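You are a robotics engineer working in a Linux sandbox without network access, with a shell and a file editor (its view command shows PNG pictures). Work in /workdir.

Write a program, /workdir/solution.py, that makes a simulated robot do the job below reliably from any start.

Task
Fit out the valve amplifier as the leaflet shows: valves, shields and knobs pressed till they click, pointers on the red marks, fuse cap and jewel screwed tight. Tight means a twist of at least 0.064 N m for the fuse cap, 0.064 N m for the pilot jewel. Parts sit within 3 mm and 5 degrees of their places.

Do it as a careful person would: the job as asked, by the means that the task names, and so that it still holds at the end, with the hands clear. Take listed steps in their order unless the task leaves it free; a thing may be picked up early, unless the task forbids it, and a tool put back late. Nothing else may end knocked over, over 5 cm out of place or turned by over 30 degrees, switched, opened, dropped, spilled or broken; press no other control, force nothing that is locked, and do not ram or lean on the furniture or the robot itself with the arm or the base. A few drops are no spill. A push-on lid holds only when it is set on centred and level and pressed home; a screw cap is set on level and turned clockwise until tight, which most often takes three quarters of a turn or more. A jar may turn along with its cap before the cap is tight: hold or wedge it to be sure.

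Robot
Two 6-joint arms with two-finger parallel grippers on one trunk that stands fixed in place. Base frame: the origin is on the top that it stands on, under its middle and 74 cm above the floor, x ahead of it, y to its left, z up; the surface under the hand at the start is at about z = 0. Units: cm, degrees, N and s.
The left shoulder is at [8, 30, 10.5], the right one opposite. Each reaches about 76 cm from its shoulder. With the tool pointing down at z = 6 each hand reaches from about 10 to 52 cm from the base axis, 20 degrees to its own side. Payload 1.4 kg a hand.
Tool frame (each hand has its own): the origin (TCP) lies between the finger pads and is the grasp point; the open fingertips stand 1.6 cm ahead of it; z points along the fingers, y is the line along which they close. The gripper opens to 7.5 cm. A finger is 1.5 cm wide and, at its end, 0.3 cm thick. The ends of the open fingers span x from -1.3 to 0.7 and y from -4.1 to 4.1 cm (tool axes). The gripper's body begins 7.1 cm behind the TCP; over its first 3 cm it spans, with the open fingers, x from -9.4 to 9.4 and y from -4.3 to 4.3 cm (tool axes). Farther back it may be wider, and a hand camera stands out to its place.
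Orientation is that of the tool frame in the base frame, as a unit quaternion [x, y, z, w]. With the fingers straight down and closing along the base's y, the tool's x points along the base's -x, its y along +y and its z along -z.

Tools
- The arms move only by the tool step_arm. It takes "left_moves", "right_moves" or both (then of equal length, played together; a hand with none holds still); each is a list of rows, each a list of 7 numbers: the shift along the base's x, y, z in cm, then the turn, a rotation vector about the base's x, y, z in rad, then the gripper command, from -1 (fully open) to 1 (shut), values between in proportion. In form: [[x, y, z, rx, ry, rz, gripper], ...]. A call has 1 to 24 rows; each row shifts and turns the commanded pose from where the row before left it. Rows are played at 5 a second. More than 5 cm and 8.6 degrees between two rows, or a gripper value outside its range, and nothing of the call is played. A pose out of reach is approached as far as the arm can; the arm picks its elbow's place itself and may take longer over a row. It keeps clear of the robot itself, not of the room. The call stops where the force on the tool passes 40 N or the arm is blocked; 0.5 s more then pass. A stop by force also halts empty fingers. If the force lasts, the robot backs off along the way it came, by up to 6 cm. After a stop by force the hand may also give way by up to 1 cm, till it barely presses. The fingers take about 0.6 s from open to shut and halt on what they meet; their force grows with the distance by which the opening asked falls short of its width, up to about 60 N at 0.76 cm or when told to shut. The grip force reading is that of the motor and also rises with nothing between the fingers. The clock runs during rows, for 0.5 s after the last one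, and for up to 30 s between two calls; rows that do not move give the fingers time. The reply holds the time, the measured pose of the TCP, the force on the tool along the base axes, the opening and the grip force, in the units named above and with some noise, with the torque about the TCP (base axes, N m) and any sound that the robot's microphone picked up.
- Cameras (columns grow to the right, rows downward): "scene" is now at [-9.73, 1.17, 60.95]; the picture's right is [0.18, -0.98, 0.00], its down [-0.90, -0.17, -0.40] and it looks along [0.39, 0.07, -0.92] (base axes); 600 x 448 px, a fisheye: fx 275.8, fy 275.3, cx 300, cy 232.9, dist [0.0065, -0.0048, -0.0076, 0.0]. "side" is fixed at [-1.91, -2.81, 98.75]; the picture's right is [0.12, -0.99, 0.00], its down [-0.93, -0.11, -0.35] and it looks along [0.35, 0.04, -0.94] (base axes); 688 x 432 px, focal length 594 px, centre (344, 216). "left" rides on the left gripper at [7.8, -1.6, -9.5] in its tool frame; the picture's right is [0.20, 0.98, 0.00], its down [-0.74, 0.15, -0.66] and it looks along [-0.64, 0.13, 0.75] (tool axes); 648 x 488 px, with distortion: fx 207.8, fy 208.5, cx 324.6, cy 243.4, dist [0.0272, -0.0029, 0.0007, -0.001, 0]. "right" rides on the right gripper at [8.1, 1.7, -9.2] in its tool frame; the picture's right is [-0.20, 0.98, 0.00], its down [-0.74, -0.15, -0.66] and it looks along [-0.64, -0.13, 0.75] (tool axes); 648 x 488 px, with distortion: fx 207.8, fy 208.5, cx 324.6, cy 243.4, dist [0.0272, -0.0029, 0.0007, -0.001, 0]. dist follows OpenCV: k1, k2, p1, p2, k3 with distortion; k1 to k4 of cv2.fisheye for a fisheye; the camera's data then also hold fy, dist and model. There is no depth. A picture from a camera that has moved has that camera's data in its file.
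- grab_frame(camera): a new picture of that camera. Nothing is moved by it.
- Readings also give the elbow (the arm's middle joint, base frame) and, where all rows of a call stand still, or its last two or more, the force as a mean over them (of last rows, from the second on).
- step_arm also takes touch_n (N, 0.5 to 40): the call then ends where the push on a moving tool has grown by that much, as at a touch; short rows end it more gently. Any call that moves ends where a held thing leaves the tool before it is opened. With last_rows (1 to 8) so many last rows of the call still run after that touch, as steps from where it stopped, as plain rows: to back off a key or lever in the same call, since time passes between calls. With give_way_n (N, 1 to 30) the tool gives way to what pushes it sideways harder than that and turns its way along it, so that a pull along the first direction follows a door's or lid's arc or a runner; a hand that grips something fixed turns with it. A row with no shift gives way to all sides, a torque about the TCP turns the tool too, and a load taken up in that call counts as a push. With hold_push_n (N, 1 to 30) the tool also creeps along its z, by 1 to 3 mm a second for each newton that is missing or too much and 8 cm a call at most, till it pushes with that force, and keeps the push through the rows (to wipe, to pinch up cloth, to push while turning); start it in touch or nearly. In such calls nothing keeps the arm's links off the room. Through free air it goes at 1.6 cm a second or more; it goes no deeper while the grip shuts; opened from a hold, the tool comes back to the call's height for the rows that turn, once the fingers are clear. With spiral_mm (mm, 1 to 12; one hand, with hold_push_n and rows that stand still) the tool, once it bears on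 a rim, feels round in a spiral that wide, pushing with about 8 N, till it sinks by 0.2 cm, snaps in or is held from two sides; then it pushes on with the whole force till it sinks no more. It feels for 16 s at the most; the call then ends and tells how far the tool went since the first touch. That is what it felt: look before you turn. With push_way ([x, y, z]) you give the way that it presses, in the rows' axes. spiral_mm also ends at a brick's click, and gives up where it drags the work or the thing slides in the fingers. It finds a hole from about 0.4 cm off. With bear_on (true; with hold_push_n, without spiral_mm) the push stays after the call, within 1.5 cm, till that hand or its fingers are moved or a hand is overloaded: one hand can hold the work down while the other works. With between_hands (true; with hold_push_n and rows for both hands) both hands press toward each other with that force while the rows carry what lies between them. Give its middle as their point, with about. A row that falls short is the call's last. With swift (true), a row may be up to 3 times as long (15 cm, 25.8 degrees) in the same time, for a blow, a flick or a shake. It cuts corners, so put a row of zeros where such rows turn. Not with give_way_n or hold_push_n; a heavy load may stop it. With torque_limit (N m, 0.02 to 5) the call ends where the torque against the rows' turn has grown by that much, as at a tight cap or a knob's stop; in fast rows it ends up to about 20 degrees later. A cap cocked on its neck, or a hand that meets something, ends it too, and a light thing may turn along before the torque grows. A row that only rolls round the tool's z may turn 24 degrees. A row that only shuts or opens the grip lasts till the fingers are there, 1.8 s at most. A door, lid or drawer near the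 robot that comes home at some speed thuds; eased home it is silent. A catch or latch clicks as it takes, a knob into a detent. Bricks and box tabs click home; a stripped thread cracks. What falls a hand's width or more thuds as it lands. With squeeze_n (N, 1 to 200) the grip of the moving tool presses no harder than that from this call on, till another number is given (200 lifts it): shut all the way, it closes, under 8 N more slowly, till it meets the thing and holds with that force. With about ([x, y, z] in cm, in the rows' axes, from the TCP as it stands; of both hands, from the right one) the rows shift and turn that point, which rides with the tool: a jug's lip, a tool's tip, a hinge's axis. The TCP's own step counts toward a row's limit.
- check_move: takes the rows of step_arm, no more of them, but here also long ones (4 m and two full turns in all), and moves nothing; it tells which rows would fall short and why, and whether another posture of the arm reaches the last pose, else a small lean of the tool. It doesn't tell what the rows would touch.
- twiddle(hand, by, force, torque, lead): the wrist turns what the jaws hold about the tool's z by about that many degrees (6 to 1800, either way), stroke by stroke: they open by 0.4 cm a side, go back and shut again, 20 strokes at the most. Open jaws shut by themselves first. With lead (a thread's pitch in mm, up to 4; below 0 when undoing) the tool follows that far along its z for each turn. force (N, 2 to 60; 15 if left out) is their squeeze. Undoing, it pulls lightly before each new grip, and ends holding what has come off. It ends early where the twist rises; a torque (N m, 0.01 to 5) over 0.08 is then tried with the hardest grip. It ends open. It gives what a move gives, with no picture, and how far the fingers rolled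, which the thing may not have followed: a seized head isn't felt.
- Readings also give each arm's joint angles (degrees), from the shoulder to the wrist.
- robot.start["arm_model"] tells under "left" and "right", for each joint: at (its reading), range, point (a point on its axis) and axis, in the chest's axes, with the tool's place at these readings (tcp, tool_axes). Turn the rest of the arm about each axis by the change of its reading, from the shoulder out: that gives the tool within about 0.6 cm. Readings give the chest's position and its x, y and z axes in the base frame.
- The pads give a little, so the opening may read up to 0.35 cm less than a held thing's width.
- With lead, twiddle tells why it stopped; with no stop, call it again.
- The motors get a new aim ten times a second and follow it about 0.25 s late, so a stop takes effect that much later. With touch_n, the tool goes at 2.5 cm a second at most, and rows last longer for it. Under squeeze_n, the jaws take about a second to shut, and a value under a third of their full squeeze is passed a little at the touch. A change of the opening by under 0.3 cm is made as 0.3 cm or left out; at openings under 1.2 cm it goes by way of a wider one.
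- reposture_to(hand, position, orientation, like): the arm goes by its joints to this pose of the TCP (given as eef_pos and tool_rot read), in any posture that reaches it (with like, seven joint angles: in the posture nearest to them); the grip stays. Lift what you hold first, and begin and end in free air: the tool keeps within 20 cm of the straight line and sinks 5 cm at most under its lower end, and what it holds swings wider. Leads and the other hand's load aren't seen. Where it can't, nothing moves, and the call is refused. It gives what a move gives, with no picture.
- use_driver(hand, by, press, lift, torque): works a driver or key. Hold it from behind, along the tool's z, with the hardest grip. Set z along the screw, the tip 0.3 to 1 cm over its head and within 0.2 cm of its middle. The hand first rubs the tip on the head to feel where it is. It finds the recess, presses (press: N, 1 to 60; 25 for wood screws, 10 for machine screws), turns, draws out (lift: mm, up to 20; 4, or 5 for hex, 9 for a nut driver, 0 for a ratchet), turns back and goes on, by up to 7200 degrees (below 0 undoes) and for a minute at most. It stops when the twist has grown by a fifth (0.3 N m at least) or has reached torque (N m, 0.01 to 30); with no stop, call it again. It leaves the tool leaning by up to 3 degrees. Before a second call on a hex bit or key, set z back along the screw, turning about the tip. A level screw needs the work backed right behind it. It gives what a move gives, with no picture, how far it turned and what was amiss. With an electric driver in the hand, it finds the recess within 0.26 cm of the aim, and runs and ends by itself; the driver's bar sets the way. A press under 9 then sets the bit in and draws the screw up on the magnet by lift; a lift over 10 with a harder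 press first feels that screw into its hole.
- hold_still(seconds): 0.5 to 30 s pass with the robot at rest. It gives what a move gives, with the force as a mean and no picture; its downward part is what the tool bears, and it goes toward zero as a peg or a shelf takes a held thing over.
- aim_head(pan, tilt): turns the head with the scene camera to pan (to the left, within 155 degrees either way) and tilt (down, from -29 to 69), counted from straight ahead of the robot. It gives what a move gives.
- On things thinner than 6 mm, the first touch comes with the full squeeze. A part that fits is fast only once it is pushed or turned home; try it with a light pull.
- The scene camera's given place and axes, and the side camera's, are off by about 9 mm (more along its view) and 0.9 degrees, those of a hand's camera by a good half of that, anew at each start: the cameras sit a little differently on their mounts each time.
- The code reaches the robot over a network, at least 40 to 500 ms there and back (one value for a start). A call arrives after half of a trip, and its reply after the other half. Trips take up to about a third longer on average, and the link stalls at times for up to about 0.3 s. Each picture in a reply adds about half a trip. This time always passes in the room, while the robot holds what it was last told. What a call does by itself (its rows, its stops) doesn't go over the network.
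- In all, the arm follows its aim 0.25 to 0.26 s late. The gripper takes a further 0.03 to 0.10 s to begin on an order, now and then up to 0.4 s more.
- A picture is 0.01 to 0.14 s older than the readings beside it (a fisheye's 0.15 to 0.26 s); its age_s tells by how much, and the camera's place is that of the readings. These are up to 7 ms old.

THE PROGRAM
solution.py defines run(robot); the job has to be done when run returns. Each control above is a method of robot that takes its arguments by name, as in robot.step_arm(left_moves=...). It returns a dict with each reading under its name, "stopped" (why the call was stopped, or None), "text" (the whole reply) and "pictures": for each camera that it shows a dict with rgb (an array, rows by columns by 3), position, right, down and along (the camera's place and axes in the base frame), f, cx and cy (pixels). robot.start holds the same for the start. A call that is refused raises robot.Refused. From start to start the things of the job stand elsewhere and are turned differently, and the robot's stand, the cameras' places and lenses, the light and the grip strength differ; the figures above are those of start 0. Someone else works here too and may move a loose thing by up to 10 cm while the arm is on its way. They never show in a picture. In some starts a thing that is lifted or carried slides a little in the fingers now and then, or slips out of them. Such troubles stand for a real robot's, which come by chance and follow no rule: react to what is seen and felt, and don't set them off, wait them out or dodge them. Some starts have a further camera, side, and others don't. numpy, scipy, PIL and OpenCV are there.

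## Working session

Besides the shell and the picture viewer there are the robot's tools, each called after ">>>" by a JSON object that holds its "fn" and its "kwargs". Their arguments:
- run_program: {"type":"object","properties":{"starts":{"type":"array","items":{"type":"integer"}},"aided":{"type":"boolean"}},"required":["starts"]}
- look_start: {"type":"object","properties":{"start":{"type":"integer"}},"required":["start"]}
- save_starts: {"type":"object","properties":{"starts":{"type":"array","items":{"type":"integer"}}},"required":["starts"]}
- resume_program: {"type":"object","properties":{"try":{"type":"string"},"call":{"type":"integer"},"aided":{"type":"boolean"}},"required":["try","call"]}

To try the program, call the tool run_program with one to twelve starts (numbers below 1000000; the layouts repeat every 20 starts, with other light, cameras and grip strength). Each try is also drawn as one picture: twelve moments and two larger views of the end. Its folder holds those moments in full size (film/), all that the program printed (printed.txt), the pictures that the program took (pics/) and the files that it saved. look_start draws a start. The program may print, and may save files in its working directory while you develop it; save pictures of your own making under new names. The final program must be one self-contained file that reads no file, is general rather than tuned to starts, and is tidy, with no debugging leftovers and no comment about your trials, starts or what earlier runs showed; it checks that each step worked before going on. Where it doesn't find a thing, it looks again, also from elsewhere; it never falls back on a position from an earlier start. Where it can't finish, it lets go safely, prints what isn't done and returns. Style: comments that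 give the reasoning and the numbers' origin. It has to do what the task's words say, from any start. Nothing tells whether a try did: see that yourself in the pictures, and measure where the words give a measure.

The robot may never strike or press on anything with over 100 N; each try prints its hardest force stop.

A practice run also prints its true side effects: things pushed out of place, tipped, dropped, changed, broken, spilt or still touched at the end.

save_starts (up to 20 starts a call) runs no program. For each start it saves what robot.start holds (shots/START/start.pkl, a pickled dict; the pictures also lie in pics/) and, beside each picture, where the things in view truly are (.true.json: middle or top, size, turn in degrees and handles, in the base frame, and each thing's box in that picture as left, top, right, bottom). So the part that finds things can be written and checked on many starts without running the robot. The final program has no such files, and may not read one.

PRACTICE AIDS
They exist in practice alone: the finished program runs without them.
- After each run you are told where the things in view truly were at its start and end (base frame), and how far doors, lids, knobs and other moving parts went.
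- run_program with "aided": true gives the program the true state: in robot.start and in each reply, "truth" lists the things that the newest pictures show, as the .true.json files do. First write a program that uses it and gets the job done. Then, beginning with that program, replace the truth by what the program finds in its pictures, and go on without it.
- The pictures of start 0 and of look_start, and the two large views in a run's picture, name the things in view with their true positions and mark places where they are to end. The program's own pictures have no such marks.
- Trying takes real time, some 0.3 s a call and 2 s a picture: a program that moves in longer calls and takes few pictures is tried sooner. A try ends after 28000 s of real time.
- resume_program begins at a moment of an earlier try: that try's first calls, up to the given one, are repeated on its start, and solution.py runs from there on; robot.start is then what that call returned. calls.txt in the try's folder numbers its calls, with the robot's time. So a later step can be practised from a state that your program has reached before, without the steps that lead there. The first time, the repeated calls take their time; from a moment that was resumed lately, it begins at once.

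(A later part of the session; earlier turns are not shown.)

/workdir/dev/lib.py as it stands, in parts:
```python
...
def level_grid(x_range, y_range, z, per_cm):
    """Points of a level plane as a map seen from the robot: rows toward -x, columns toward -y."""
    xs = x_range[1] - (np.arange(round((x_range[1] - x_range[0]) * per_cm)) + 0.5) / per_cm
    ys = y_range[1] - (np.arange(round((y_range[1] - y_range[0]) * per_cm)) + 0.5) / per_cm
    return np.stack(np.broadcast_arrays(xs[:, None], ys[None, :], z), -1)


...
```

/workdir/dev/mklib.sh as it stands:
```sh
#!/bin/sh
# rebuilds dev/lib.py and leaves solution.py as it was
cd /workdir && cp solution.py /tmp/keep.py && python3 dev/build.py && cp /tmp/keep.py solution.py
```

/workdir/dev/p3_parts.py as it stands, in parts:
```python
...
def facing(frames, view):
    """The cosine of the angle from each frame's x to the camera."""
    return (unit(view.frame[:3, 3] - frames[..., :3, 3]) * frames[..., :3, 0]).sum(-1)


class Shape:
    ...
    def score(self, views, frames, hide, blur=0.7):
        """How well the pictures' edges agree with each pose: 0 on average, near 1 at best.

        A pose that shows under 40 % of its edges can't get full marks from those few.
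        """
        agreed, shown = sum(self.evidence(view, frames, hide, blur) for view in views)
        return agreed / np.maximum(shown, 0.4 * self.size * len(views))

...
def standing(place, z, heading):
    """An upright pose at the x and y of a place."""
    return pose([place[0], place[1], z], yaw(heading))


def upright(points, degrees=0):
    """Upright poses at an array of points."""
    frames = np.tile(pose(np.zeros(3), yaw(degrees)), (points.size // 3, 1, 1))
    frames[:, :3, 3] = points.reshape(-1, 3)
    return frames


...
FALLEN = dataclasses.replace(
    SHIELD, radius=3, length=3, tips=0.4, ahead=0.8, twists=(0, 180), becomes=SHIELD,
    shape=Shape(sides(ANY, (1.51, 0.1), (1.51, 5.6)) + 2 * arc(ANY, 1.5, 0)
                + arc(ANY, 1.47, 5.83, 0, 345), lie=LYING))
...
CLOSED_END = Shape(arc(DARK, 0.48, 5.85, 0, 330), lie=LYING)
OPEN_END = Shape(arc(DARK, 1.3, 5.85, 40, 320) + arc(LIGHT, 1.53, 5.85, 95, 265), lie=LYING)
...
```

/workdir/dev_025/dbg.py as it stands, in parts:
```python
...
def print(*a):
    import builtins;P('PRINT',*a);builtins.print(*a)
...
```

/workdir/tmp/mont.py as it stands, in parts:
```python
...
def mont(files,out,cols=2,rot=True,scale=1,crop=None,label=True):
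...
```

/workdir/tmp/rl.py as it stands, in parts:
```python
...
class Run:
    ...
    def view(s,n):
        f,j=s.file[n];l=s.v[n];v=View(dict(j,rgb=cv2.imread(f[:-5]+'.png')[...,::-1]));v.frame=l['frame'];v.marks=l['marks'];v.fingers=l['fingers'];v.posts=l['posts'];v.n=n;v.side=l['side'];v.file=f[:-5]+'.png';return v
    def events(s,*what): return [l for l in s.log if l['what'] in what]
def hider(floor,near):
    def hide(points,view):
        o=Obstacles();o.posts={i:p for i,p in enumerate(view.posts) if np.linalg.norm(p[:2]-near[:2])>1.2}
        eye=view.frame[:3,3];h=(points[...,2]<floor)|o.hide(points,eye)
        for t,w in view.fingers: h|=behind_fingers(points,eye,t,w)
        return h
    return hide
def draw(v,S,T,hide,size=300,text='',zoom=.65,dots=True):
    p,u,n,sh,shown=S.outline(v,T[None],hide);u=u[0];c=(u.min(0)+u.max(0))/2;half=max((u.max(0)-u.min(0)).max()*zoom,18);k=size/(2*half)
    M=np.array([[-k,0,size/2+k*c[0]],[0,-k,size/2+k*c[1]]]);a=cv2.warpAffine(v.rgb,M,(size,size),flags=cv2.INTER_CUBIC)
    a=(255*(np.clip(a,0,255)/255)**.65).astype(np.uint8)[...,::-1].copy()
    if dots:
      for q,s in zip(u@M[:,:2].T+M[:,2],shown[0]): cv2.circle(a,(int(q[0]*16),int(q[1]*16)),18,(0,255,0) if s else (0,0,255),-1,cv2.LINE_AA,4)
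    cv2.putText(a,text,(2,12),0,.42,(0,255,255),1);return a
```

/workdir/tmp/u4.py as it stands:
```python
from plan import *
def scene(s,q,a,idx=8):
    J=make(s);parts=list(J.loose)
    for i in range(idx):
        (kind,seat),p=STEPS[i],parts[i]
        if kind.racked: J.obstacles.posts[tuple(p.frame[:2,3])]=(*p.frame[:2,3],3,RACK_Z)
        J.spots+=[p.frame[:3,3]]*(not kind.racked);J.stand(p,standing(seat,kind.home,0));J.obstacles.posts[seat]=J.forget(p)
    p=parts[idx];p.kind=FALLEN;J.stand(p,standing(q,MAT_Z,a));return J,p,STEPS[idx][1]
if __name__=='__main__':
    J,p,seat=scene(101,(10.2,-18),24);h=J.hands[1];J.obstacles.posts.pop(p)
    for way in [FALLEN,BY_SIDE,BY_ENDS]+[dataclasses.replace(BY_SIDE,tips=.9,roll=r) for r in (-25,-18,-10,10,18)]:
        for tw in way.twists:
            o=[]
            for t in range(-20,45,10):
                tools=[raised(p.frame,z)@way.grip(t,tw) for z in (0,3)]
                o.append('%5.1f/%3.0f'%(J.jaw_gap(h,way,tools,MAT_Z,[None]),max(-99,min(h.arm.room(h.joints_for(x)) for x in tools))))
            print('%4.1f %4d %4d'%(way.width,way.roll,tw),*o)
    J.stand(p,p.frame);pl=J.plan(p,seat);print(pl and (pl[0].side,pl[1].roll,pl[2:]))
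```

```bash
cd /workdir && cat tmp/rl.py; echo -----; cat tmp/u10.py; echo -----; cat tmp/mont.py; echo ----; for s in 7 11 12 2 5 8; do echo "== $s"; grep "TOPPLE\|FALLEN\|SPARE\|set_down\|PRINT\|tilt 90\|tilt 18\|tilt 17" runs/031_start$s/out.txt | cut -c1-230 | head -16; done; nproc
```

```text
import sys,pickle,json,glob,os;sys.path.insert(0,'/workdir/dev');sys.path.insert(0,'/workdir/tmp')
from lib import *
from mont import mont
np.set_printoptions(precision=2,suppress=True,linewidth=200)
KINDS={k.name:k for k in (RECTIFIER,POWER,PREAMP,SHIELD,FUSE,CAP,JEWEL,KNOB)}
class Run:
    def __init__(s,d):
        s.d=d=d if '/' in d else '/workdir/runs/'+d;s.log=pickle.load(open(d+'/log.pkl','rb'));s.v={l['n']:l for l in s.log if l['what']=='view'}
        s.pics={side:[(f,json.load(open(f))) for f in sorted(glob.glob(d+'/pics/*_%s.json'%side),key=lambda f:int(os.path.basename(f).split('_')[0]))[1:]] for side in('left','right')}
        s.file={}
        for side in s.pics:
            ls=[l for l in s.v.values() if l['side']==side];it=iter(s.pics[side])
            for l in ls:
                for f,j in it:
                    if np.abs(np.array(j['position'])-l['given'][:3,3]).max()<1e-3: s.file[l['n']]=(f,j);break
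    def view(s,n):
        f,j=s.file[n];l=s.v[n];v=View(dict(j,rgb=cv2.imread(f[:-5]+'.png')[...,::-1]));v.frame=l['frame'];v.marks=l['marks'];v.fingers=l['fingers'];v.posts=l['posts'];v.n=n;v.side=l['side'];v.file=f[:-5]+'.png';return v
    def events(s,*what): return [l for l in s.log if l['what'] in what]
def hider(floor,near):
    def hide(points,view):
        o=Obstacles();o.posts={i:p for i,p in enumerate(view.posts) if np.linalg.norm(p[:2]-near[:2])>1.2}
        eye=view.frame[:3,3];h=(points[...,2]<floor)|o.hide(points,eye)
        for t,w in view.fingers: h|=behind_fingers(points,eye,t,w)
        return h
    return hide
def draw(v,S,T,hide,size=300,text='',zoom=.65,dots=True):
    p,u,n,sh,shown=S.outline(v,T[None],hide);u=u[0];c=(u.min(0)+u.max(0))/2;half=max((u.max(0)-u.min(0)).max()*zoom,18);k=size/(2*half)
    M=np.array([[-k,0,size/2+k*c[0]],[0,-k,size/2+k*c[1]]]);a=cv2.warpAffine(v.rgb,M,(size,size),flags=cv2.INTER_CUBIC)
    a=(255*(np.clip(a,0,255)/255)**.65).astype(np.uint8)[...,::-1].copy()
    if dots:
      for q,s in zip(u@M[:,:2].T+M[:,2],shown[0]): cv2.circle(a,(int(q[0]*16),int(q[1]*16)),18,(0,255,0) if s else (0,0,255),-1,cv2.LINE_AA,4)
    cv2.putText(a,text,(2,12),0,.42,(0,255,255),1);return a
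-----
from u4 import *
def chain(J,p,seat,say=print):
    for k in range(6):
        pl=J.plan(p,seat)
        if not pl: say('   NONE');return None
        h,way,tilt,tw,hd=pl;J.forget(p);held=inverse(way.grip(tilt,tw))@way.foot()
        name={id(FALLEN):'FALLEN',id(BY_SIDE):'SIDE',id(BY_ENDS):'ENDS',id(SHIELD):'SHIELD'}.get(id(way),'LEAN%d'%way.roll)
        if way is SHIELD and J.heading_to_set(h,way,held,seat)[1] is not None: say('  ',h.side,name,tilt,'fit');return k
        m,sp=J.spot_to_park(h,p,way,held);say('  ',h.side,name,tilt,tw,'->',sp[:3,3],round(heading_of(sp)),'%.1f'%m)
        p.kind=way.becomes;J.stand(p,sp)
if __name__=='__main__':
    t=time.time();print(chain(*scene(101,(10.2,-18),24)),time.time()-t)
-----
import cv2,numpy as np,sys
def mont(files,out,cols=2,rot=True,scale=1,crop=None,label=True):
    ims=[]
    for f in files:
        a=cv2.imread(f) if isinstance(f,str) else f
        if crop: a=a[crop[1]:crop[3],crop[0]:crop[2]]
        if rot: a=a[::-1,::-1].copy()
        if scale!=1: a=cv2.resize(a,None,fx=scale,fy=scale,interpolation=cv2.INTER_CUBIC if scale>1 else cv2.INTER_AREA)
        if label and isinstance(f,str): cv2.putText(a,f.split('/')[-1][:-4],(4,14),0,0.5,(0,255,0),1)
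        ims.append(a)
    H=max(i.shape[0] for i in ims);W=max(i.shape[1] for i in ims)
    ims=[cv2.copyMakeBorder(i,0,H-i.shape[0],0,W-i.shape[1],0) for i in ims]
    while len(ims)%cols: ims.append(ims[0]*0)
    cv2.imwrite(out,np.vstack([np.hstack(ims[i:i+cols]) for i in range(0,len(ims),cols)]))
----
== 7
   87 TOPPLE 1 50
  532 survey 236 [0, 9, 11, 0, 0] pointer knob [ -5.6 -21.2] 0.73; pointer knob [ -5.6 -27.5] 0.69; pointer knob [ -5.7 -33.7] 0.69; FALLEN52 [  3.9 -24.6] 0.62; ~FALLEN56 [  4.3 -24.4] 0.47; ~pointer knob [ 10.4 -34.2] 0.46; ~FAL
  532  grasp right 20 52 SPARE 0 [  3.87 -24.65  -5.4 ]
  568    sight 238 marks [13] score 0.73 at [  3.88 -24.68  -5.45] moved [ 0.02 -0.03 -0.05] tilt 0.0 yaw 53.6 | err [-0.12 -0.1   1.39] tilt 90 yaw 53.9
  574    sight 241 marks [8] score 0.74 at [  4.   -24.53  -5.56] moved [ 0.12  0.15 -0.1 ] tilt 0.0 yaw 52.9 | err [-0.    0.05  1.29] tilt 90 yaw 53.9
  582  set_down 244 [  1.6  -33.93  -5.43] -5
  596  grasp right -15 -5 SPARE 0 [  1.6  -33.93  -5.43]
  601    sight 251 marks [0] score 0.71 at [  1.43 -33.84  -5.46] moved [-0.16  0.09 -0.03] tilt 0.0 yaw -3.9 | err [-0.17 -0.07  1.39] tilt 90 yaw -4.1
  608    sight 254 marks [0] score 0.65 at [  1.47 -33.78  -5.45] moved [0.04 0.06 0.01] tilt 0.0 yaw -4.2 | err [-0.13 -0.02  1.4 ] tilt 90 yaw -4.1
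  616  set_down 257 [-6.5  9.5  0. ] 52
  714 PRINT Not done: pointer knob, pointer knob, pointer knob.
== 11
   76 TOPPLE 2 145
  414 survey 211 [0, 5, 6, 0, 0] pointer knob [ -5.6 -21.2] 0.76; pointer knob [ -5.7 -33.7] 0.75; pointer knob [ -5.7 -27.5] 0.73; FALLEN136 [ -1.5 -30.9] 0.66; ~FALLEN92 [ 10.6 -32.8] 0.45; ~pointer knob [ 10.6 -34.2] 0.44; ~FAL
  414  grasp right 45 136 SPARE 180 [ -1.52 -30.89  -5.4 ]
  447    sight 213 marks [0] score 0.86 at [ -1.56 -30.92  -5.32] moved [-0.05 -0.03  0.08] tilt 0.0 yaw 135.7 | err [ 0.08 -0.14  1.53] tilt 90 yaw -44.0
  452    sight 216 marks [0] score 0.85 at [ -1.73 -30.68  -5.27] moved [-0.17  0.23  0.05] tilt 0.0 yaw 135.3 | err [-0.08  0.09  1.58] tilt 90 yaw -44.0
  458  set_down 219 [ -6.5 -12.5   0. ] -47
  540 PRINT Not done: pointer knob, pointer knob, pointer knob.
== 12
   77 TOPPLE 0 -50
  501 survey 256 [0, 10, 11, 0, 0] pointer knob [ -5.6 -33.7] 0.74; pointer knob [ -5.6 -21.2] 0.70; pointer knob [ -5.7 -27.4] 0.69; FALLEN-60 [  3.9 -25.3] 0.66; ~FALLEN116 [  4.5 -25.3] 0.50
  501  grasp right 0 -60 SPARE 0 [  3.92 -25.27  -5.4 ]
  534    sight 258 marks [0] score 0.79 at [  3.97 -24.82  -5.79] moved [ 0.05  0.44 -0.39] tilt 0.0 yaw -60.4 | err [-0.12  0.28  1.05] tilt 90 yaw -60.4
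  541    sight 262 marks [0] score 0.83 at [  4.02 -24.86  -5.84] moved [ 0.04 -0.03 -0.05] tilt 0.0 yaw -59.5 | err [-0.08  0.25  1.  ] tilt 90 yaw -60.4
  547  set_down 265 [  1.55 -27.59  -5.55] -2
  559  grasp right -15 -2 SPARE 0 [  1.55 -27.59  -5.55]
  565    sight 272 marks [0] score 0.72 at [  1.41 -27.86  -5.71] moved [-0.14 -0.27 -0.16] tilt 0.0 yaw -3.0 | err [-0.12 -0.02  1.14] tilt 90 yaw -2.4
  571    sight 275 marks [0] score 0.73 at [  1.37 -27.72  -5.68] moved [-0.04  0.14  0.03] tilt 0.0 yaw -2.6 | err [-0.16  0.13  1.16] tilt 90 yaw -2.4
  577  set_down 278 [-6.5  9.5  0. ] 55
  660 PRINT Not done: pointer knob, pointer knob, pointer knob.
== 2
   74 TOPPLE 1 180
  447 survey 233 [0, 5, 6, 0, 0] pointer knob [ -5.7 -33.7] 0.70; pointer knob [ -5.6 -21.2] 0.68; pointer knob [ -5.7 -27.5] 0.67; FALLEN-148 [ -1.3 -31.9] 0.59; ~FALLEN-144 [ -0.9 -32. ] 0.48; ~FALLEN92 [ 10.6 -32.9] 0.45; ~poin
  447  grasp right 50 -148 SPARE 180 [ -1.26 -31.95  -5.4 ]
  480    sight 235 marks [0] score 0.83 at [ -1.59 -32.06  -5.51] moved [-0.33 -0.11 -0.11] tilt 0.0 yaw -147.4 | err [-0.33 -0.05  1.34] tilt 90 yaw -147.8
  486    sight 238 marks [0] score 0.69 at [ -1.89 -32.12  -5.47] moved [-0.3  -0.06  0.03] tilt 0.0 yaw -147.8 | err [-0.63 -0.12  1.37] tilt 90 yaw -147.8
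  492  set_down 241 [  1.38 -33.7   -5.53] 86
  573 PRINT Not done: pointer knob, pointer knob, pointer knob.
== 5
   80 TOPPLE 0 155
  463 survey 230 [0, 5, 5, 0, 0] pointer knob [ -5.7 -33.7] 0.76; pointer knob [ -6.  -21.3] 0.73; pointer knob [ -5.7 -27.4] 0.67; FALLEN152 [ -2.1 -18.9] 0.55; ~FALLEN92 [ 10.5 -32.9] 0.43
  529 survey 246 [0, 5, 5, 0, 0] pointer knob [ -5.7 -33.7] 0.77; pointer knob [ -6.1 -21.4] 0.75; pointer knob [ -5.7 -27.5] 0.70; FALLEN152 [ -2.1 -18.9] 0.52; ~FALLEN92 [ 10.6 -32.9] 0.43
  596 survey 262 [0, 5, 5, 0, 0] pointer knob [ -5.8 -33.7] 0.75; pointer knob [ -6.1 -21.4] 0.74; pointer knob [ -5.7 -27.4] 0.70; ~FALLEN152 [ -2.1 -18.8] 0.49; ~FALLEN92 [ 10.6 -32.9] 0.44
  696 survey 283 [0, 5, 5, 0, 0] pointer knob [ -5.7 -33.6] 0.75; pointer knob [ -6.1 -21.4] 0.75; pointer knob [ -5.7 -27.4] 0.70; ~FALLEN152 [ -2.1 -18.9] 0.47; ~FALLEN92 [ 10.6 -32.9] 0.43
  743 PRINT Trying again: no valve shield that can be taken is in sight.
  793 survey 306 [0, 5, 5, 0, 0] pointer knob [ -5.7 -33.7] 0.78; pointer knob [ -6.1 -21.4] 0.76; pointer knob [ -5.7 -27.4] 0.71; FALLEN152 [ -2.1 -18.9] 0.57; ~FALLEN92 [ 10.6 -32.9] 0.44
  859 survey 322 [0, 5, 5, 0, 0] pointer knob [ -5.7 -33.7] 0.77; pointer knob [ -6.1 -21.4] 0.74; pointer knob [ -5.7 -27.4] 0.69; FALLEN152 [ -2.1 -18.8] 0.63; ~FALLEN92 [ 10.5 -32.9] 0.43
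  928 survey 338 [0, 5, 0, 0, 0] pointer knob [ -6.1 -21.3] 0.78; pointer knob [ -5.7 -33.7] 0.76; pointer knob [ -5.7 -27.4] 0.69; ~FALLEN152 [ -2.1 -18.9] 0.48; ~FALLEN92 [ 10.5 -32.9] 0.43
 1025 survey 358 [0, 5, 5, 0, 0] pointer knob [ -6.1 -21.4] 0.74; pointer knob [ -5.7 -33.6] 0.74; pointer knob [ -5.7 -27.4] 0.69; ~FALLEN152 [ -2.1 -18.8] 0.47; ~FALLEN92 [ 10.6 -32.9] 0.44
 1073 PRINT Trying again: no valve shield that can be taken is in sight.
 1123 survey 381 [0, 5, 5, 0, 0] pointer knob [ -5.7 -33.7] 0.77; pointer knob [ -6.1 -21.3] 0.73; pointer knob [ -5.7 -27.4] 0.69; FALLEN152 [ -2.1 -18.9] 0.50; ~FALLEN92 [ 10.6 -32.9] 0.44
 1192 survey 397 [0, 5, 0, 0, 0] pointer knob [ -5.7 -33.7] 0.77; pointer knob [ -6.1 -21.4] 0.73; pointer knob [ -5.7 -27.4] 0.71; FALLEN152 [ -2.1 -18.8] 0.61; ~FALLEN92 [ 10.5 -32.9] 0.43
 1262 survey 414 [0, 5, 7, 0, 0] pointer knob [ -5.7 -33.7] 0.78; pointer knob [ -6.1 -21.4] 0.75; pointer knob [ -5.7 -27.4] 0.68; FALLEN152 [ -2.1 -18.8] 0.51; ~FALLEN92 [ 10.6 -32.9] 0.43
 1332 survey 430 [0, 5, 4, 0, 0] pointer knob [ -5.7 -33.7] 0.78; pointer knob [ -6.1 -21.4] 0.76; pointer knob [ -5.7 -27.4] 0.70; ~FALLEN152 [ -2.  -18.8] 0.45; ~FALLEN92 [ 10.5 -32.9] 0.43
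 1430 survey 450 [0, 5, 4, 0, 0] pointer knob [ -5.7 -33.7] 0.77; pointer knob [ -6.1 -21.4] 0.75; pointer knob [ -5.7 -27.5] 0.70; ~FALLEN152 [ -2.1 -18.9] 0.44; ~FALLEN92 [ 10.6 -33. ] 0.44
== 8
   75 TOPPLE 2 -45
  532 survey 246 [0, 4, 0, 0, 0] pointer knob [ -5.7 -21.2] 0.73; pointer knob [ -5.6 -33.7] 0.72; pointer knob [ -5.7 -27.5] 0.72; ~pointer knob [ 10.5 -34. ] 0.42; ~FALLEN92 [  9.3 -32.4] 0.42
  579 PRINT Trying again: no valve shield that can be taken is in sight.
  628 survey 269 [0, 4, 4, 0, 0] pointer knob [ -5.7 -33.7] 0.75; pointer knob [ -5.7 -21.2] 0.70; pointer knob [ -5.6 -27.5] 0.67; ~FALLEN92 [  9.1 -24. ] 0.43; ~pointer knob [ 10.5 -34.1] 0.42; ~FALLEN92 [ 10.6 -32.8] 0.42
  724 survey 289 [0, 4, 0, 0, 0] pointer knob [ -5.7 -33.7] 0.76; pointer knob [ -5.7 -21.2] 0.72; pointer knob [ -5.7 -27.4] 0.69; ~FALLEN92 [  9.3 -32.4] 0.42; ~FALLEN92 [ 10.5 -32.9] 0.42
  771 PRINT Trying again: no valve shield that can be taken is in sight.
  820 survey 312 [0, 0, 4, 0, 0] pointer knob [ -5.6 -33.7] 0.74; pointer knob [ -5.7 -21.2] 0.69; pointer knob [ -5.7 -27.5] 0.69; ~FALLEN92 [  9. -24.] 0.42
  964 PRINT Trying again: no valve shield that can be taken is in sight.
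 1013 survey 355 [0, 4, 0, 0, 0] pointer knob [ -5.7 -33.7] 0.77; pointer knob [ -5.7 -21.2] 0.74; pointer knob [ -5.7 -27.5] 0.68; ~FALLEN92 [  9.2 -32.4] 0.43; ~pointer knob [ 10.5 -34.1] 0.42
 1110 survey 375 [0, 4, 0, 0, 0] pointer knob [ -5.7 -33.7] 0.76; pointer knob [ -5.7 -21.2] 0.71; pointer knob [ -5.7 -27.4] 0.68; ~FALLEN92 [  9.1 -32.3] 0.43
 1157 PRINT Giving up: no valve shield that can be taken is in sight.
 1193 PRINT Not done: valve shield, pointer knob, pointer knob, pointer knob.
2
```

```bash
cd /workdir && bash dev/mklib.sh; cd tmp && cat > v1.py <<'EOF'
from rl import *
R=Run('031_start9')
s=[l for l in R.events('survey') if any(f[0]=='valve shield' and True for f in l['finds'])][-0:]
s=[l for l in R.events('survey') if l['views'][-1]==228][0]
ns=[n for n in R.v if 218<n<=234 and R.v[n]['side']=='right'];print(ns)
F=standing([-1.62,-30.73],-5.4,48)
ims=[]
for n in ns:
    v=R.view(n);h=hider(-99,F[:3,3])
    near=F@upright(level_grid((-0.4,0.4),(-0.4,0.4),0,10))
    c,o=(e.score([v],near,h).max() for e in (CLOSED_END,OPEN_END))
    print(n,'cos %.2f closed %.2f hollow %.2f'%(facing(F,v),c,o),v.frame[:3,3])
    ims.append(draw(v,FALLEN.shape,F,h,dots=False,text='%d cos %.2f c%.2f o%.2f'%(n,facing(F,v),c,o),zoom=.8))
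mont(ims,'/workdir/tmp/a.png',cols=4,rot=False)
EOF
python3 v1.py
```

```text
[220, 222, 224, 226, 228, 230, 234]
220 cos 0.27 closed 0.14 hollow 0.17 [-11.15 -12.37  12.58]
222 cos -0.11 closed 0.40 hollow 0.37 [-12.7  -24.25  14.75]
224 cos -0.44 closed 0.35 hollow 0.18 [-10.5  -35.76  13.86]
226 cos 0.30 closed 0.82 hollow 0.43 [ -3.72 -19.21  15.16]
228 cos -0.22 closed 0.44 hollow 0.31 [-11.18 -29.14  16.57]
230 cos -0.25 closed 0.34 hollow 0.21 [ -6.77 -32.3   12.16]
234 cos -0.27 closed 0.46 hollow 0.21 [ -6.73 -32.25  10.88]
```

View /workdir/tmp/a.png

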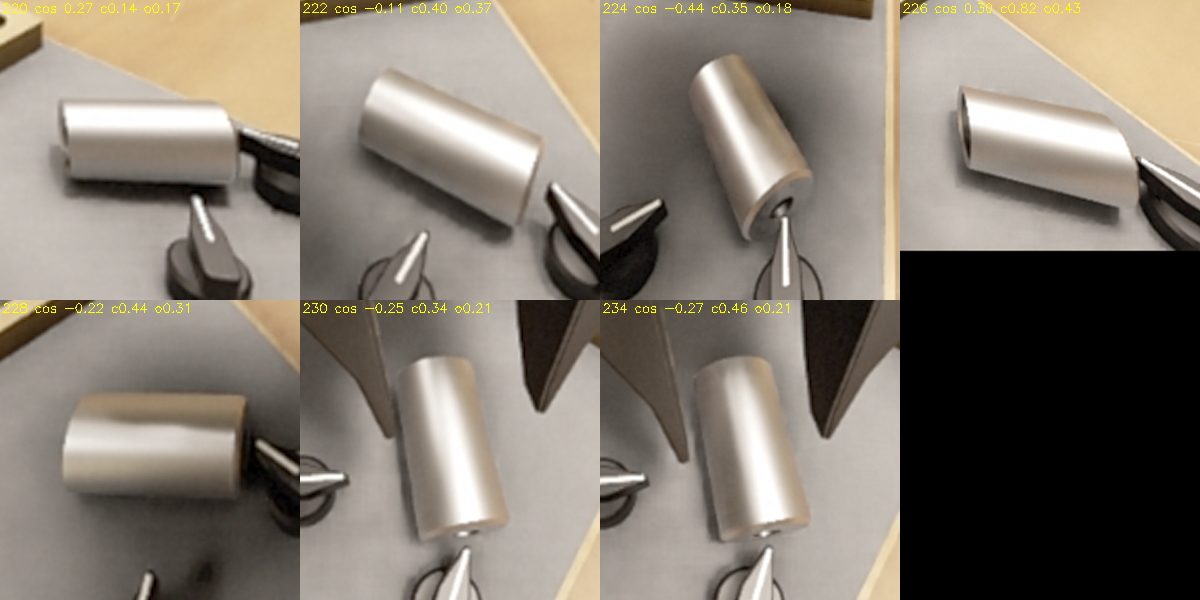

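```bash
cd /workdir; cat tmp/u4.py; echo ------; cat tmp/dry.py; echo -----; cat tmp/u8.py; ls tmp/*.py | tr '\n' ' '
```

```text
from plan import *
def scene(s,q,a,idx=8):
    J=make(s);parts=list(J.loose)
    for i in range(idx):
        (kind,seat),p=STEPS[i],parts[i]
        if kind.racked: J.obstacles.posts[tuple(p.frame[:2,3])]=(*p.frame[:2,3],3,RACK_Z)
        J.spots+=[p.frame[:3,3]]*(not kind.racked);J.stand(p,standing(seat,kind.home,0));J.obstacles.posts[seat]=J.forget(p)
    p=parts[idx];p.kind=FALLEN;J.stand(p,standing(q,MAT_Z,a));return J,p,STEPS[idx][1]
if __name__=='__main__':
    J,p,seat=scene(101,(10.2,-18),24);h=J.hands[1];J.obstacles.posts.pop(p)
    for way in [FALLEN,BY_SIDE,BY_ENDS]+[dataclasses.replace(BY_SIDE,tips=.9,roll=r) for r in (-25,-18,-10,10,18)]:
        for tw in way.twists:
            o=[]
            for t in range(-20,45,10):
                tools=[raised(p.frame,z)@way.grip(t,tw) for z in (0,3)]
                o.append('%5.1f/%3.0f'%(J.jaw_gap(h,way,tools,MAT_Z,[None]),max(-99,min(h.arm.room(h.joints_for(x)) for x in tools))))
            print('%4.1f %4d %4d'%(way.width,way.roll,tw),*o)
    J.stand(p,p.frame);pl=J.plan(p,seat);print(pl and (pl[0].side,pl[1].roll,pl[2:]))
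------
# kinematic dry run of the whole Job with ideal vision: finds planning failures. usage: dry.py first last [-v] [-m]
import os,sys,pickle,json,time,types,traceback;sys.path.insert(0,'/workdir/dev')
import lib
from lib import *
np.set_printoptions(precision=1,suppress=True,linewidth=200)
V='-v' in sys.argv;MOVE='-m' in sys.argv;WIDE='-w' in sys.argv
NOM=[(RECTIFIER,2,24.5,-4.82,0),(POWER,8.5,24.5,-4.82,0),(POWER,8.5,31,-4.82,0)]+[(PREAMP,9,-23.5-5*k,-5.4,0) for k in range(3)]+[(SHIELD,1.5,-21.5-6.2*k,-5.4,0) for k in range(3)]+[(FUSE,2,31,-5.4,0),(CAP,-5.7,30,-5.4,0),(JEWEL,-5.7,23.5,-5.4,0)]+[(KNOB,-5.6,y,-5.4,a) for y,a in((-21.2,35),(-27.5,-50),(-33.6,15))]
START={s:pickle.load(open(f'/workdir/shots/{s}/start.pkl','rb')) for s in (0,5,7,9)}
PLACES=[(33.3,2.1,-1),(32.6,1.5,1),(32.5,2,0),(27.5,-2.6,-1),(28.2,1.7,-2),(27.5,-3,0),(32.5,7,0),(32.5,-3,0),(32.8,5.4,1)]
class W: pass
class Fake:
    class Refused(Exception): pass
    def __init__(s,start):
        s.start=start;s.arm={k:Arm(start,k) for k in('left','right')};s.cmd={k:read_pose(start,k) for k in s.arm}
        s.q={k:s.arm[k].solve(s.cmd[k],np.array(start[k+'_joint angles'])[Arm.JOINTS]) for k in s.arm};s.w={k:7.5 for k in s.arm};s.turned=0
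    def reply(s,text='',stopped=None):
        r=dict(text=text,stopped=stopped)
        for k,a in s.arm.items():
            T=a.forward(s.q[k]);r[k+'_eef_pos']=T[:3,3];r[k+'_tool_rot']=Rotation.from_matrix(T[:3,:3]).as_quat();r[k+'_joint angles']=np.insert(s.q[k],2,0);r[k+'_gripper_width']=s.w[k]
        return r
    def step_arm(s,left_moves=None,right_moves=None,**o):
        k='left' if left_moves else 'right';h=W.job.hands[k=='right'];W.calls+=1
        for row in left_moves or right_moves:
            T=nudged(s.cmd[k],np.array(row[:6]));q=s.arm[k].solve(T,s.q[k])
            if q is None or (q<s.arm[k].low-.1).any() or (q>s.arm[k].high+.1).any(): W.note('LIMIT',k,q);return s.reply('out of reach')
            a=h.apart(q,s.q[h.other.side])
            if a<W.apart[0]: W.apart=(a,W.step)
            if a<-3 and a<h.apart(s.q[k],s.q[h.other.side]): return s.reply('out of reach (the arm would meet the other arm')
            def own(T):
                P=hand_points(round(max(s.w[k],.5),1));P=P[(P[:,0]<5)|(P[:,1]*h.sign<1)];p=carry(T,P)-s.arm[k].foot*[1,1,0];p[:,2]=np.maximum(p[:,2]-10.5,0);return np.linalg.norm(p,axis=1).min()
            if own(T)<6.6 and own(T)<own(s.cmd[k])-1e-3: return s.reply("out of reach (body")
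            if W.step!='prep' and not np.allclose(row[:6],0):
                g=h.gap(carry(h.calibration.tool(k,T,q),hand_points(round(max(s.w[k],.5),1))),[x for x in W.job.obstacles.posts if x is W.target or x==W.seat or (x is not W.target and isinstance(x,tuple) and W.target and np.linalg.norm(W.target.frame[:2,3]-x)<1) or (isinstance(x,Part) and seat_under(x.frame[:3,3]))])
                if g<W.gap[0]: W.gap=(g,W.step,k)
            if 'torque_limit' in o:
                if s.turned>=720: return s.reply('','torque')
                s.turned-=np.degrees(row[5])
            s.cmd[k],s.q[k]=T,q;s.w[k]=max((1-row[6])*3.75,W.width if row[6]>.99 else 0)
        return s.reply('heard: snap' if W.force>20 else '')
    def reposture_to(s,hand,**k): s.cmd[hand]=s.arm[hand].forward(s.q[hand]);return s.reply()
def wrapm(cls,name):
    def deco(f):
        old=getattr(cls,name);setattr(cls,name,lambda self,*a,**k:f(old,self,*a,**k))
    return deco
def true_at(part,reach):
    return next((t for t in W.true if t.kind is part.kind.becomes and spacing(t,part)<reach+.1),None)
def look(h):
    v=View(START[0]['pictures'][h.side]);v.marks=30;v.frame=h.true()@h.calibration.seat(h.side);v.fingers=[(x.true(),x.width) for x in(h,h.other)];return v
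Hand.look=look
def seen_share(j,view,t):
    o=Obstacles();o.posts={x:(*x.frame[:2,3],x.kind.radius,x.frame[2,3]+x.kind.length) for x in W.true if x is not t};known=j.hiding(t.kind,t.frame[:3,3],[p for p in j.loose if spacing(p,t)<1])
    a=t.kind.at_rest.outline(view,t.frame[None],known)[-1];b=t.kind.at_rest.outline(view,t.frame[None],lambda p,v:known(p,v)|o.hide(p,v.frame[:3,3]))[-1]
    return b.mean()/max(a.mean(),.4)
Calibration.learn_fingertips=lambda *a:None
Job.find_chassis=lambda j:j.calibration.set_chassis(*W.place,.3)
Job.measure=lambda j,h,seat:(h.true()@h.held)[:3,3]
Job.has_left=lambda j,v,p:true_at(p,.7) is None and j.shows(v,p)
def sight(j,views,part,reach,*a):
    t=true_at(part,reach);return (part.frame if t is None or not t.kind.twists else t.frame),(0 if not t else .8 if len(views)>1 else .62*seen_share(j,views[0],t))
Job.sight=sight
lib.find_parts=lambda views,kind,grid,hide:[Part(kind,t.frame.copy(),.6+.1*(kind.least_score>.45)) for t in W.true if t.kind is kind and abs(t.frame[2,3]-grid[0,0,2])<.1 and grid[...,1].min()<t.frame[1,3]<grid[...,1].max() and grid[...,0].min()<t.frame[0,3]<grid[...,0].max()]
lib.print=lambda *a:W.note(*a)
@wrapm(Hand,'press')
def _(old,h,goal,forces):
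    h.need_joints(goal);h.clicks=1;h.stopped=None;return True
@wrapm(Job,'grasp')
def _(old,j,part,hand,kind,tilt,twist,heading,wary):
    W.width=kind.width;W.target=part
    near=[p for p in j.loose if not p.kind.racked and p.frame[2,3]<-5 and spacing(p,part)<9 and true_at(p,1)]
    if W.moves and near and W.rng.random()<((kind is KNOB)*.6 if '-k' in sys.argv else .5 if kind is PREAMP else .2):
        p=part if part in near and W.rng.random()<.6 else near[W.rng.integers(len(near))]
        W.moves-=1;t=true_at(p,1);o=Obstacles();o.posts={k:v for k,v in j.obstacles.posts.items() if k is not p};o.posts.update({k:(x,y,2.0,RACK_Z) for k,(x,y) in enumerate([(9,y) for y in np.arange(-34,-22.9,1)]+[(x,y) for x in(1.5,5,9) for y in(24,27.5,31.5)])})
        while t:
            q=t.frame[:3,3]+yaw(W.rng.uniform(0,360))[:,0]*W.rng.uniform(3,9.5);pts=q+t.kind.hull()*[1.3,1.3,1];pts[:,2]=np.maximum(pts[:,2],MAT_Z+1.2)
            if o.gap(pts)>.5 and -11<q[0]<14 and abs(q[1])<39: t.frame=pose(q,t.frame[:3,:3]);W.note('moved',t.kind.name,q[:2],quiet=True);break
    r=old(j,part,hand,kind,tilt,twist,heading,wary)
    if r:
        W.true.remove(true_at(part,1));o=Obstacles();o.posts={x:(*x.frame[:2,3],x.kind.radius,x.frame[2,3]+x.kind.length) for x in W.true if x.frame[2,3]<-4}
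        g=o.gap(carry(part.frame@kind.grip(tilt,twist),hand_points(kind.opening())[hand_points(kind.opening())[:,2]<-.5]))
        if g<0: W.note('BUMP %.1f'%g)
    W.note('grasp',hand.side,kind.name,tilt,round(heading),r,quiet=True);return r
@wrapm(Job,'let_go')
def _(old,j,hand,frame):
    W.true.append(Part(hand.part.kind.becomes,frame));old(j,hand,frame)
@wrapm(Job,'set_down')
def _(old,j,hand,spot): W.note('set_down',spot[:3,3],quiet=True);W.parks+=1;old(j,hand,spot)
@wrapm(Job,'fit')
def _(old,j,kind,seat):
    W.step=kind.name+str(seat[1]);W.seat=seat;W.note('==',W.step,quiet=True);old(j,kind,seat);W.true.pop()
@wrapm(Job,'tighten')
def _(old,j,kind,seat): j.robot.robot_turned=0;j.robot.turned=0;W.step='tighten '+kind.name;W.width=2;old(j,kind,seat)
@wrapm(Job,'__init__')
def _(old,j,robot):
    old(j,robot);W.job=j
    for h in j.hands: h.keep_off=float(os.environ.get('KEEP',h.keep_off))
    c=j.calibration;n=48;sp=np.sqrt(np.diag(c.cover))[:n];c.state[:n]=W.rng.normal(size=n)*sp*.8
    for f in c.FIRST.values(): c.state[f+18:f+24]=0
def trial(seed):
    W.rng=rng=np.random.default_rng(seed);W.notes=[]
    def note(*a,quiet=False):
        t=' '.join(map(str,a))
        if V: sys.stdout.write('   '+t+'\n')
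        if not quiet or t.startswith('moved'): W.notes.append(t if quiet else '[%s] %s'%(W.step,t))
    W.note=note;W.place=np.array(PLACES[3+seed%3 if '-n' in sys.argv else seed%len(PLACES)])+rng.normal(size=3)*.3
    if WIDE: W.place=np.array([rng.uniform(27,34),rng.uniform(-4,7.5),rng.uniform(-3,3)])
    W.true=[Part(k,standing(np.array([x,y])+rng.normal(size=2)*.1,z,a)) for k,x,y,z,a in NOM]
    W.calls=W.force=W.width=W.parks=0;W.apart=(9,'');W.gap=(9,'','');W.step='prep';W.target=W.seat=None;W.moves=1*MOVE;t=time.time()
    try: run(Fake(START[(0,5,7,9)[seed%4]]))
    except Exception: W.notes.append(traceback.format_exc())
    ok=W.notes[-1].endswith('All parts are fitted.')
    sys.stdout.write('%s %d %s calls %d parks %d apart %.1f %s gap %.1f %s %s %.0fs %s\n'%('ok  ' if ok else 'FAIL',seed,W.place,W.calls,W.parks,*W.apart,*W.gap,time.time()-t,' | '.join(W.notes[:-1] if ok else W.notes)));sys.stdout.flush()
if __name__=='__main__':
    for seed in range(int(sys.argv[1]),int(sys.argv[2])): trial(seed)
-----
from u4 import *
def samples(n,seed=1):
    rng=np.random.default_rng(seed);out=[]
    real=Obstacles();real.BLOCKS=np.array([[0,0,8.5,16,0],[9,-28.5,1.9,7.5,RACK_Z]]);real.posts={k:(-5.6,y,1.3,-3.2) for k,y in enumerate((-21.2,-27.5,-33.6))}
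    while len(out)<n:
        o=np.array([1.5,rng.choice([-21.5,-27.7,-33.9]),MAT_Z]);d=rng.uniform(-180,180);a=d+rng.normal()*25
        q=o+yaw(d)[:,0]*rng.uniform(0,6)+yaw(a)[:,0]*4.4
        pts=carry(standing(q,MAT_Z,a)@LYING,np.vstack([SHIELD.hull(),SHIELD.hull()@yaw(30)]));pts[:,2]=np.maximum(pts[:,2],MAT_Z+1)
        if real.gap(pts)>.15 and -9.5<q[0]<13 and abs(q[1])<37: out.append((int(rng.integers(20)),q,a))
    return out
if __name__=='__main__':
    Obstacles.BLOCKS[3,0]=27.5;R=[]
    for s,q,a in samples(80):
        J,p,seat=scene(s,q,a);h=J.hands[1];J.obstacles.posts.pop(p);best={}
        for name,ways,tilts in [('F',[FALLEN],range(-30,55,5)),('S',[BY_SIDE,BY_ENDS],range(-20,35,10)),('S45',[BY_SIDE,BY_ENDS],(40,50)),
                ('R12',[dataclasses.replace(BY_SIDE,tips=.9,roll=r) for r in(-12,12)],range(-20,55,10)),('R22',[dataclasses.replace(BY_SIDE,tips=1,roll=r) for r in(-22,22)],range(-20,55,10))]:
            g=-9
            for way in ways:
                for tw in way.twists:
                    for t in tilts:
                        tools=[raised(p.frame,z)@way.grip(t,tw) for z in (0,3)];x=J.jaw_gap(h,way,tools,MAT_Z,[None])
                        if x>g and min(h.arm.room(h.joints_for(T)) for T in tools)>3: g=x
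            best[name]=g
        R.append(list(best.values()))
        if max(R[-1][:2])<=.3: print(s,q[:2],round(a),np.array(R[-1]))
    R=np.maximum.accumulate(np.array(R),1)
    for lim in (.3,.1,0,-.2): print(lim,dict(zip(best,(R<=lim).sum(0).tolist())))
tmp/an.py tmp/an2.py tmp/arcs.py tmp/ba.py tmp/c2.py tmp/c3.py tmp/ch.py tmp/circ.py tmp/dry.py tmp/dry2.py tmp/dry3.py tmp/ds.py tmp/eq.py tmp/ev.py tmp/ev2.py tmp/ev3.py tmp/ev4.py tmp/f.py tmp/f1.py tmp/fr.py tmp/h.py tmp/id.py tmp/kin.py tmp/lib_keep.py tmp/lib_old.py tmp/m.py tmp/mk.py tmp/mk8.py tmp/mont.py tmp/mr.py tmp/ms.py tmp/ms2.py tmp/ms3.py tmp/o.py tmp/plan.py tmp/plan2.py tmp/plan3.py tmp/plan4.py tmp/plan5.py tmp/q1.py tmp/q10.py tmp/q11.py tmp/q12.py tmp/q13.py tmp/q14.py tmp/q15.py tmp/q16.py tmp/q17.py tmp/q2.py tmp/q20.py tmp/q21.py tmp/q22.py tmp/q23.py tmp/q24.py tmp/q25.py tmp/q26.py tmp/q27.py tmp/q28.py tmp/q29.py tmp/q3.py tmp/q30.py tmp/q31.py tmp/q4.py tmp/q40.py tmp/q41.py tmp/q42.py tmp/q43.py tmp/q5.py tmp/q6.py tmp/q7.py tmp/q8.py tmp/q9.py tmp/rl.py tmp/rp.py tmp/rp2.py tmp/rp3.py tmp/sc.py tmp/sc2.py tmp/sub.py tmp/sv.py tmp/sv2.py tmp/t1.py tmp/t2.py tmp/t3.py tmp/t4.py tmp/test_030.py tmp/tune.py tmp/u1.py tmp/u10.py tmp/u2.py tmp/u3.py tmp/u4.py tmp/u5.py tmp/u6.py tmp/u7.py tmp/u8.py tmp/u9.py tmp/v.py tmp/v1.py tmp/v2.py tmp/v3.py tmp/v4.py tmp/v5.py tmp/v6.py tmp/v7.py tmp/vis.py 
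```

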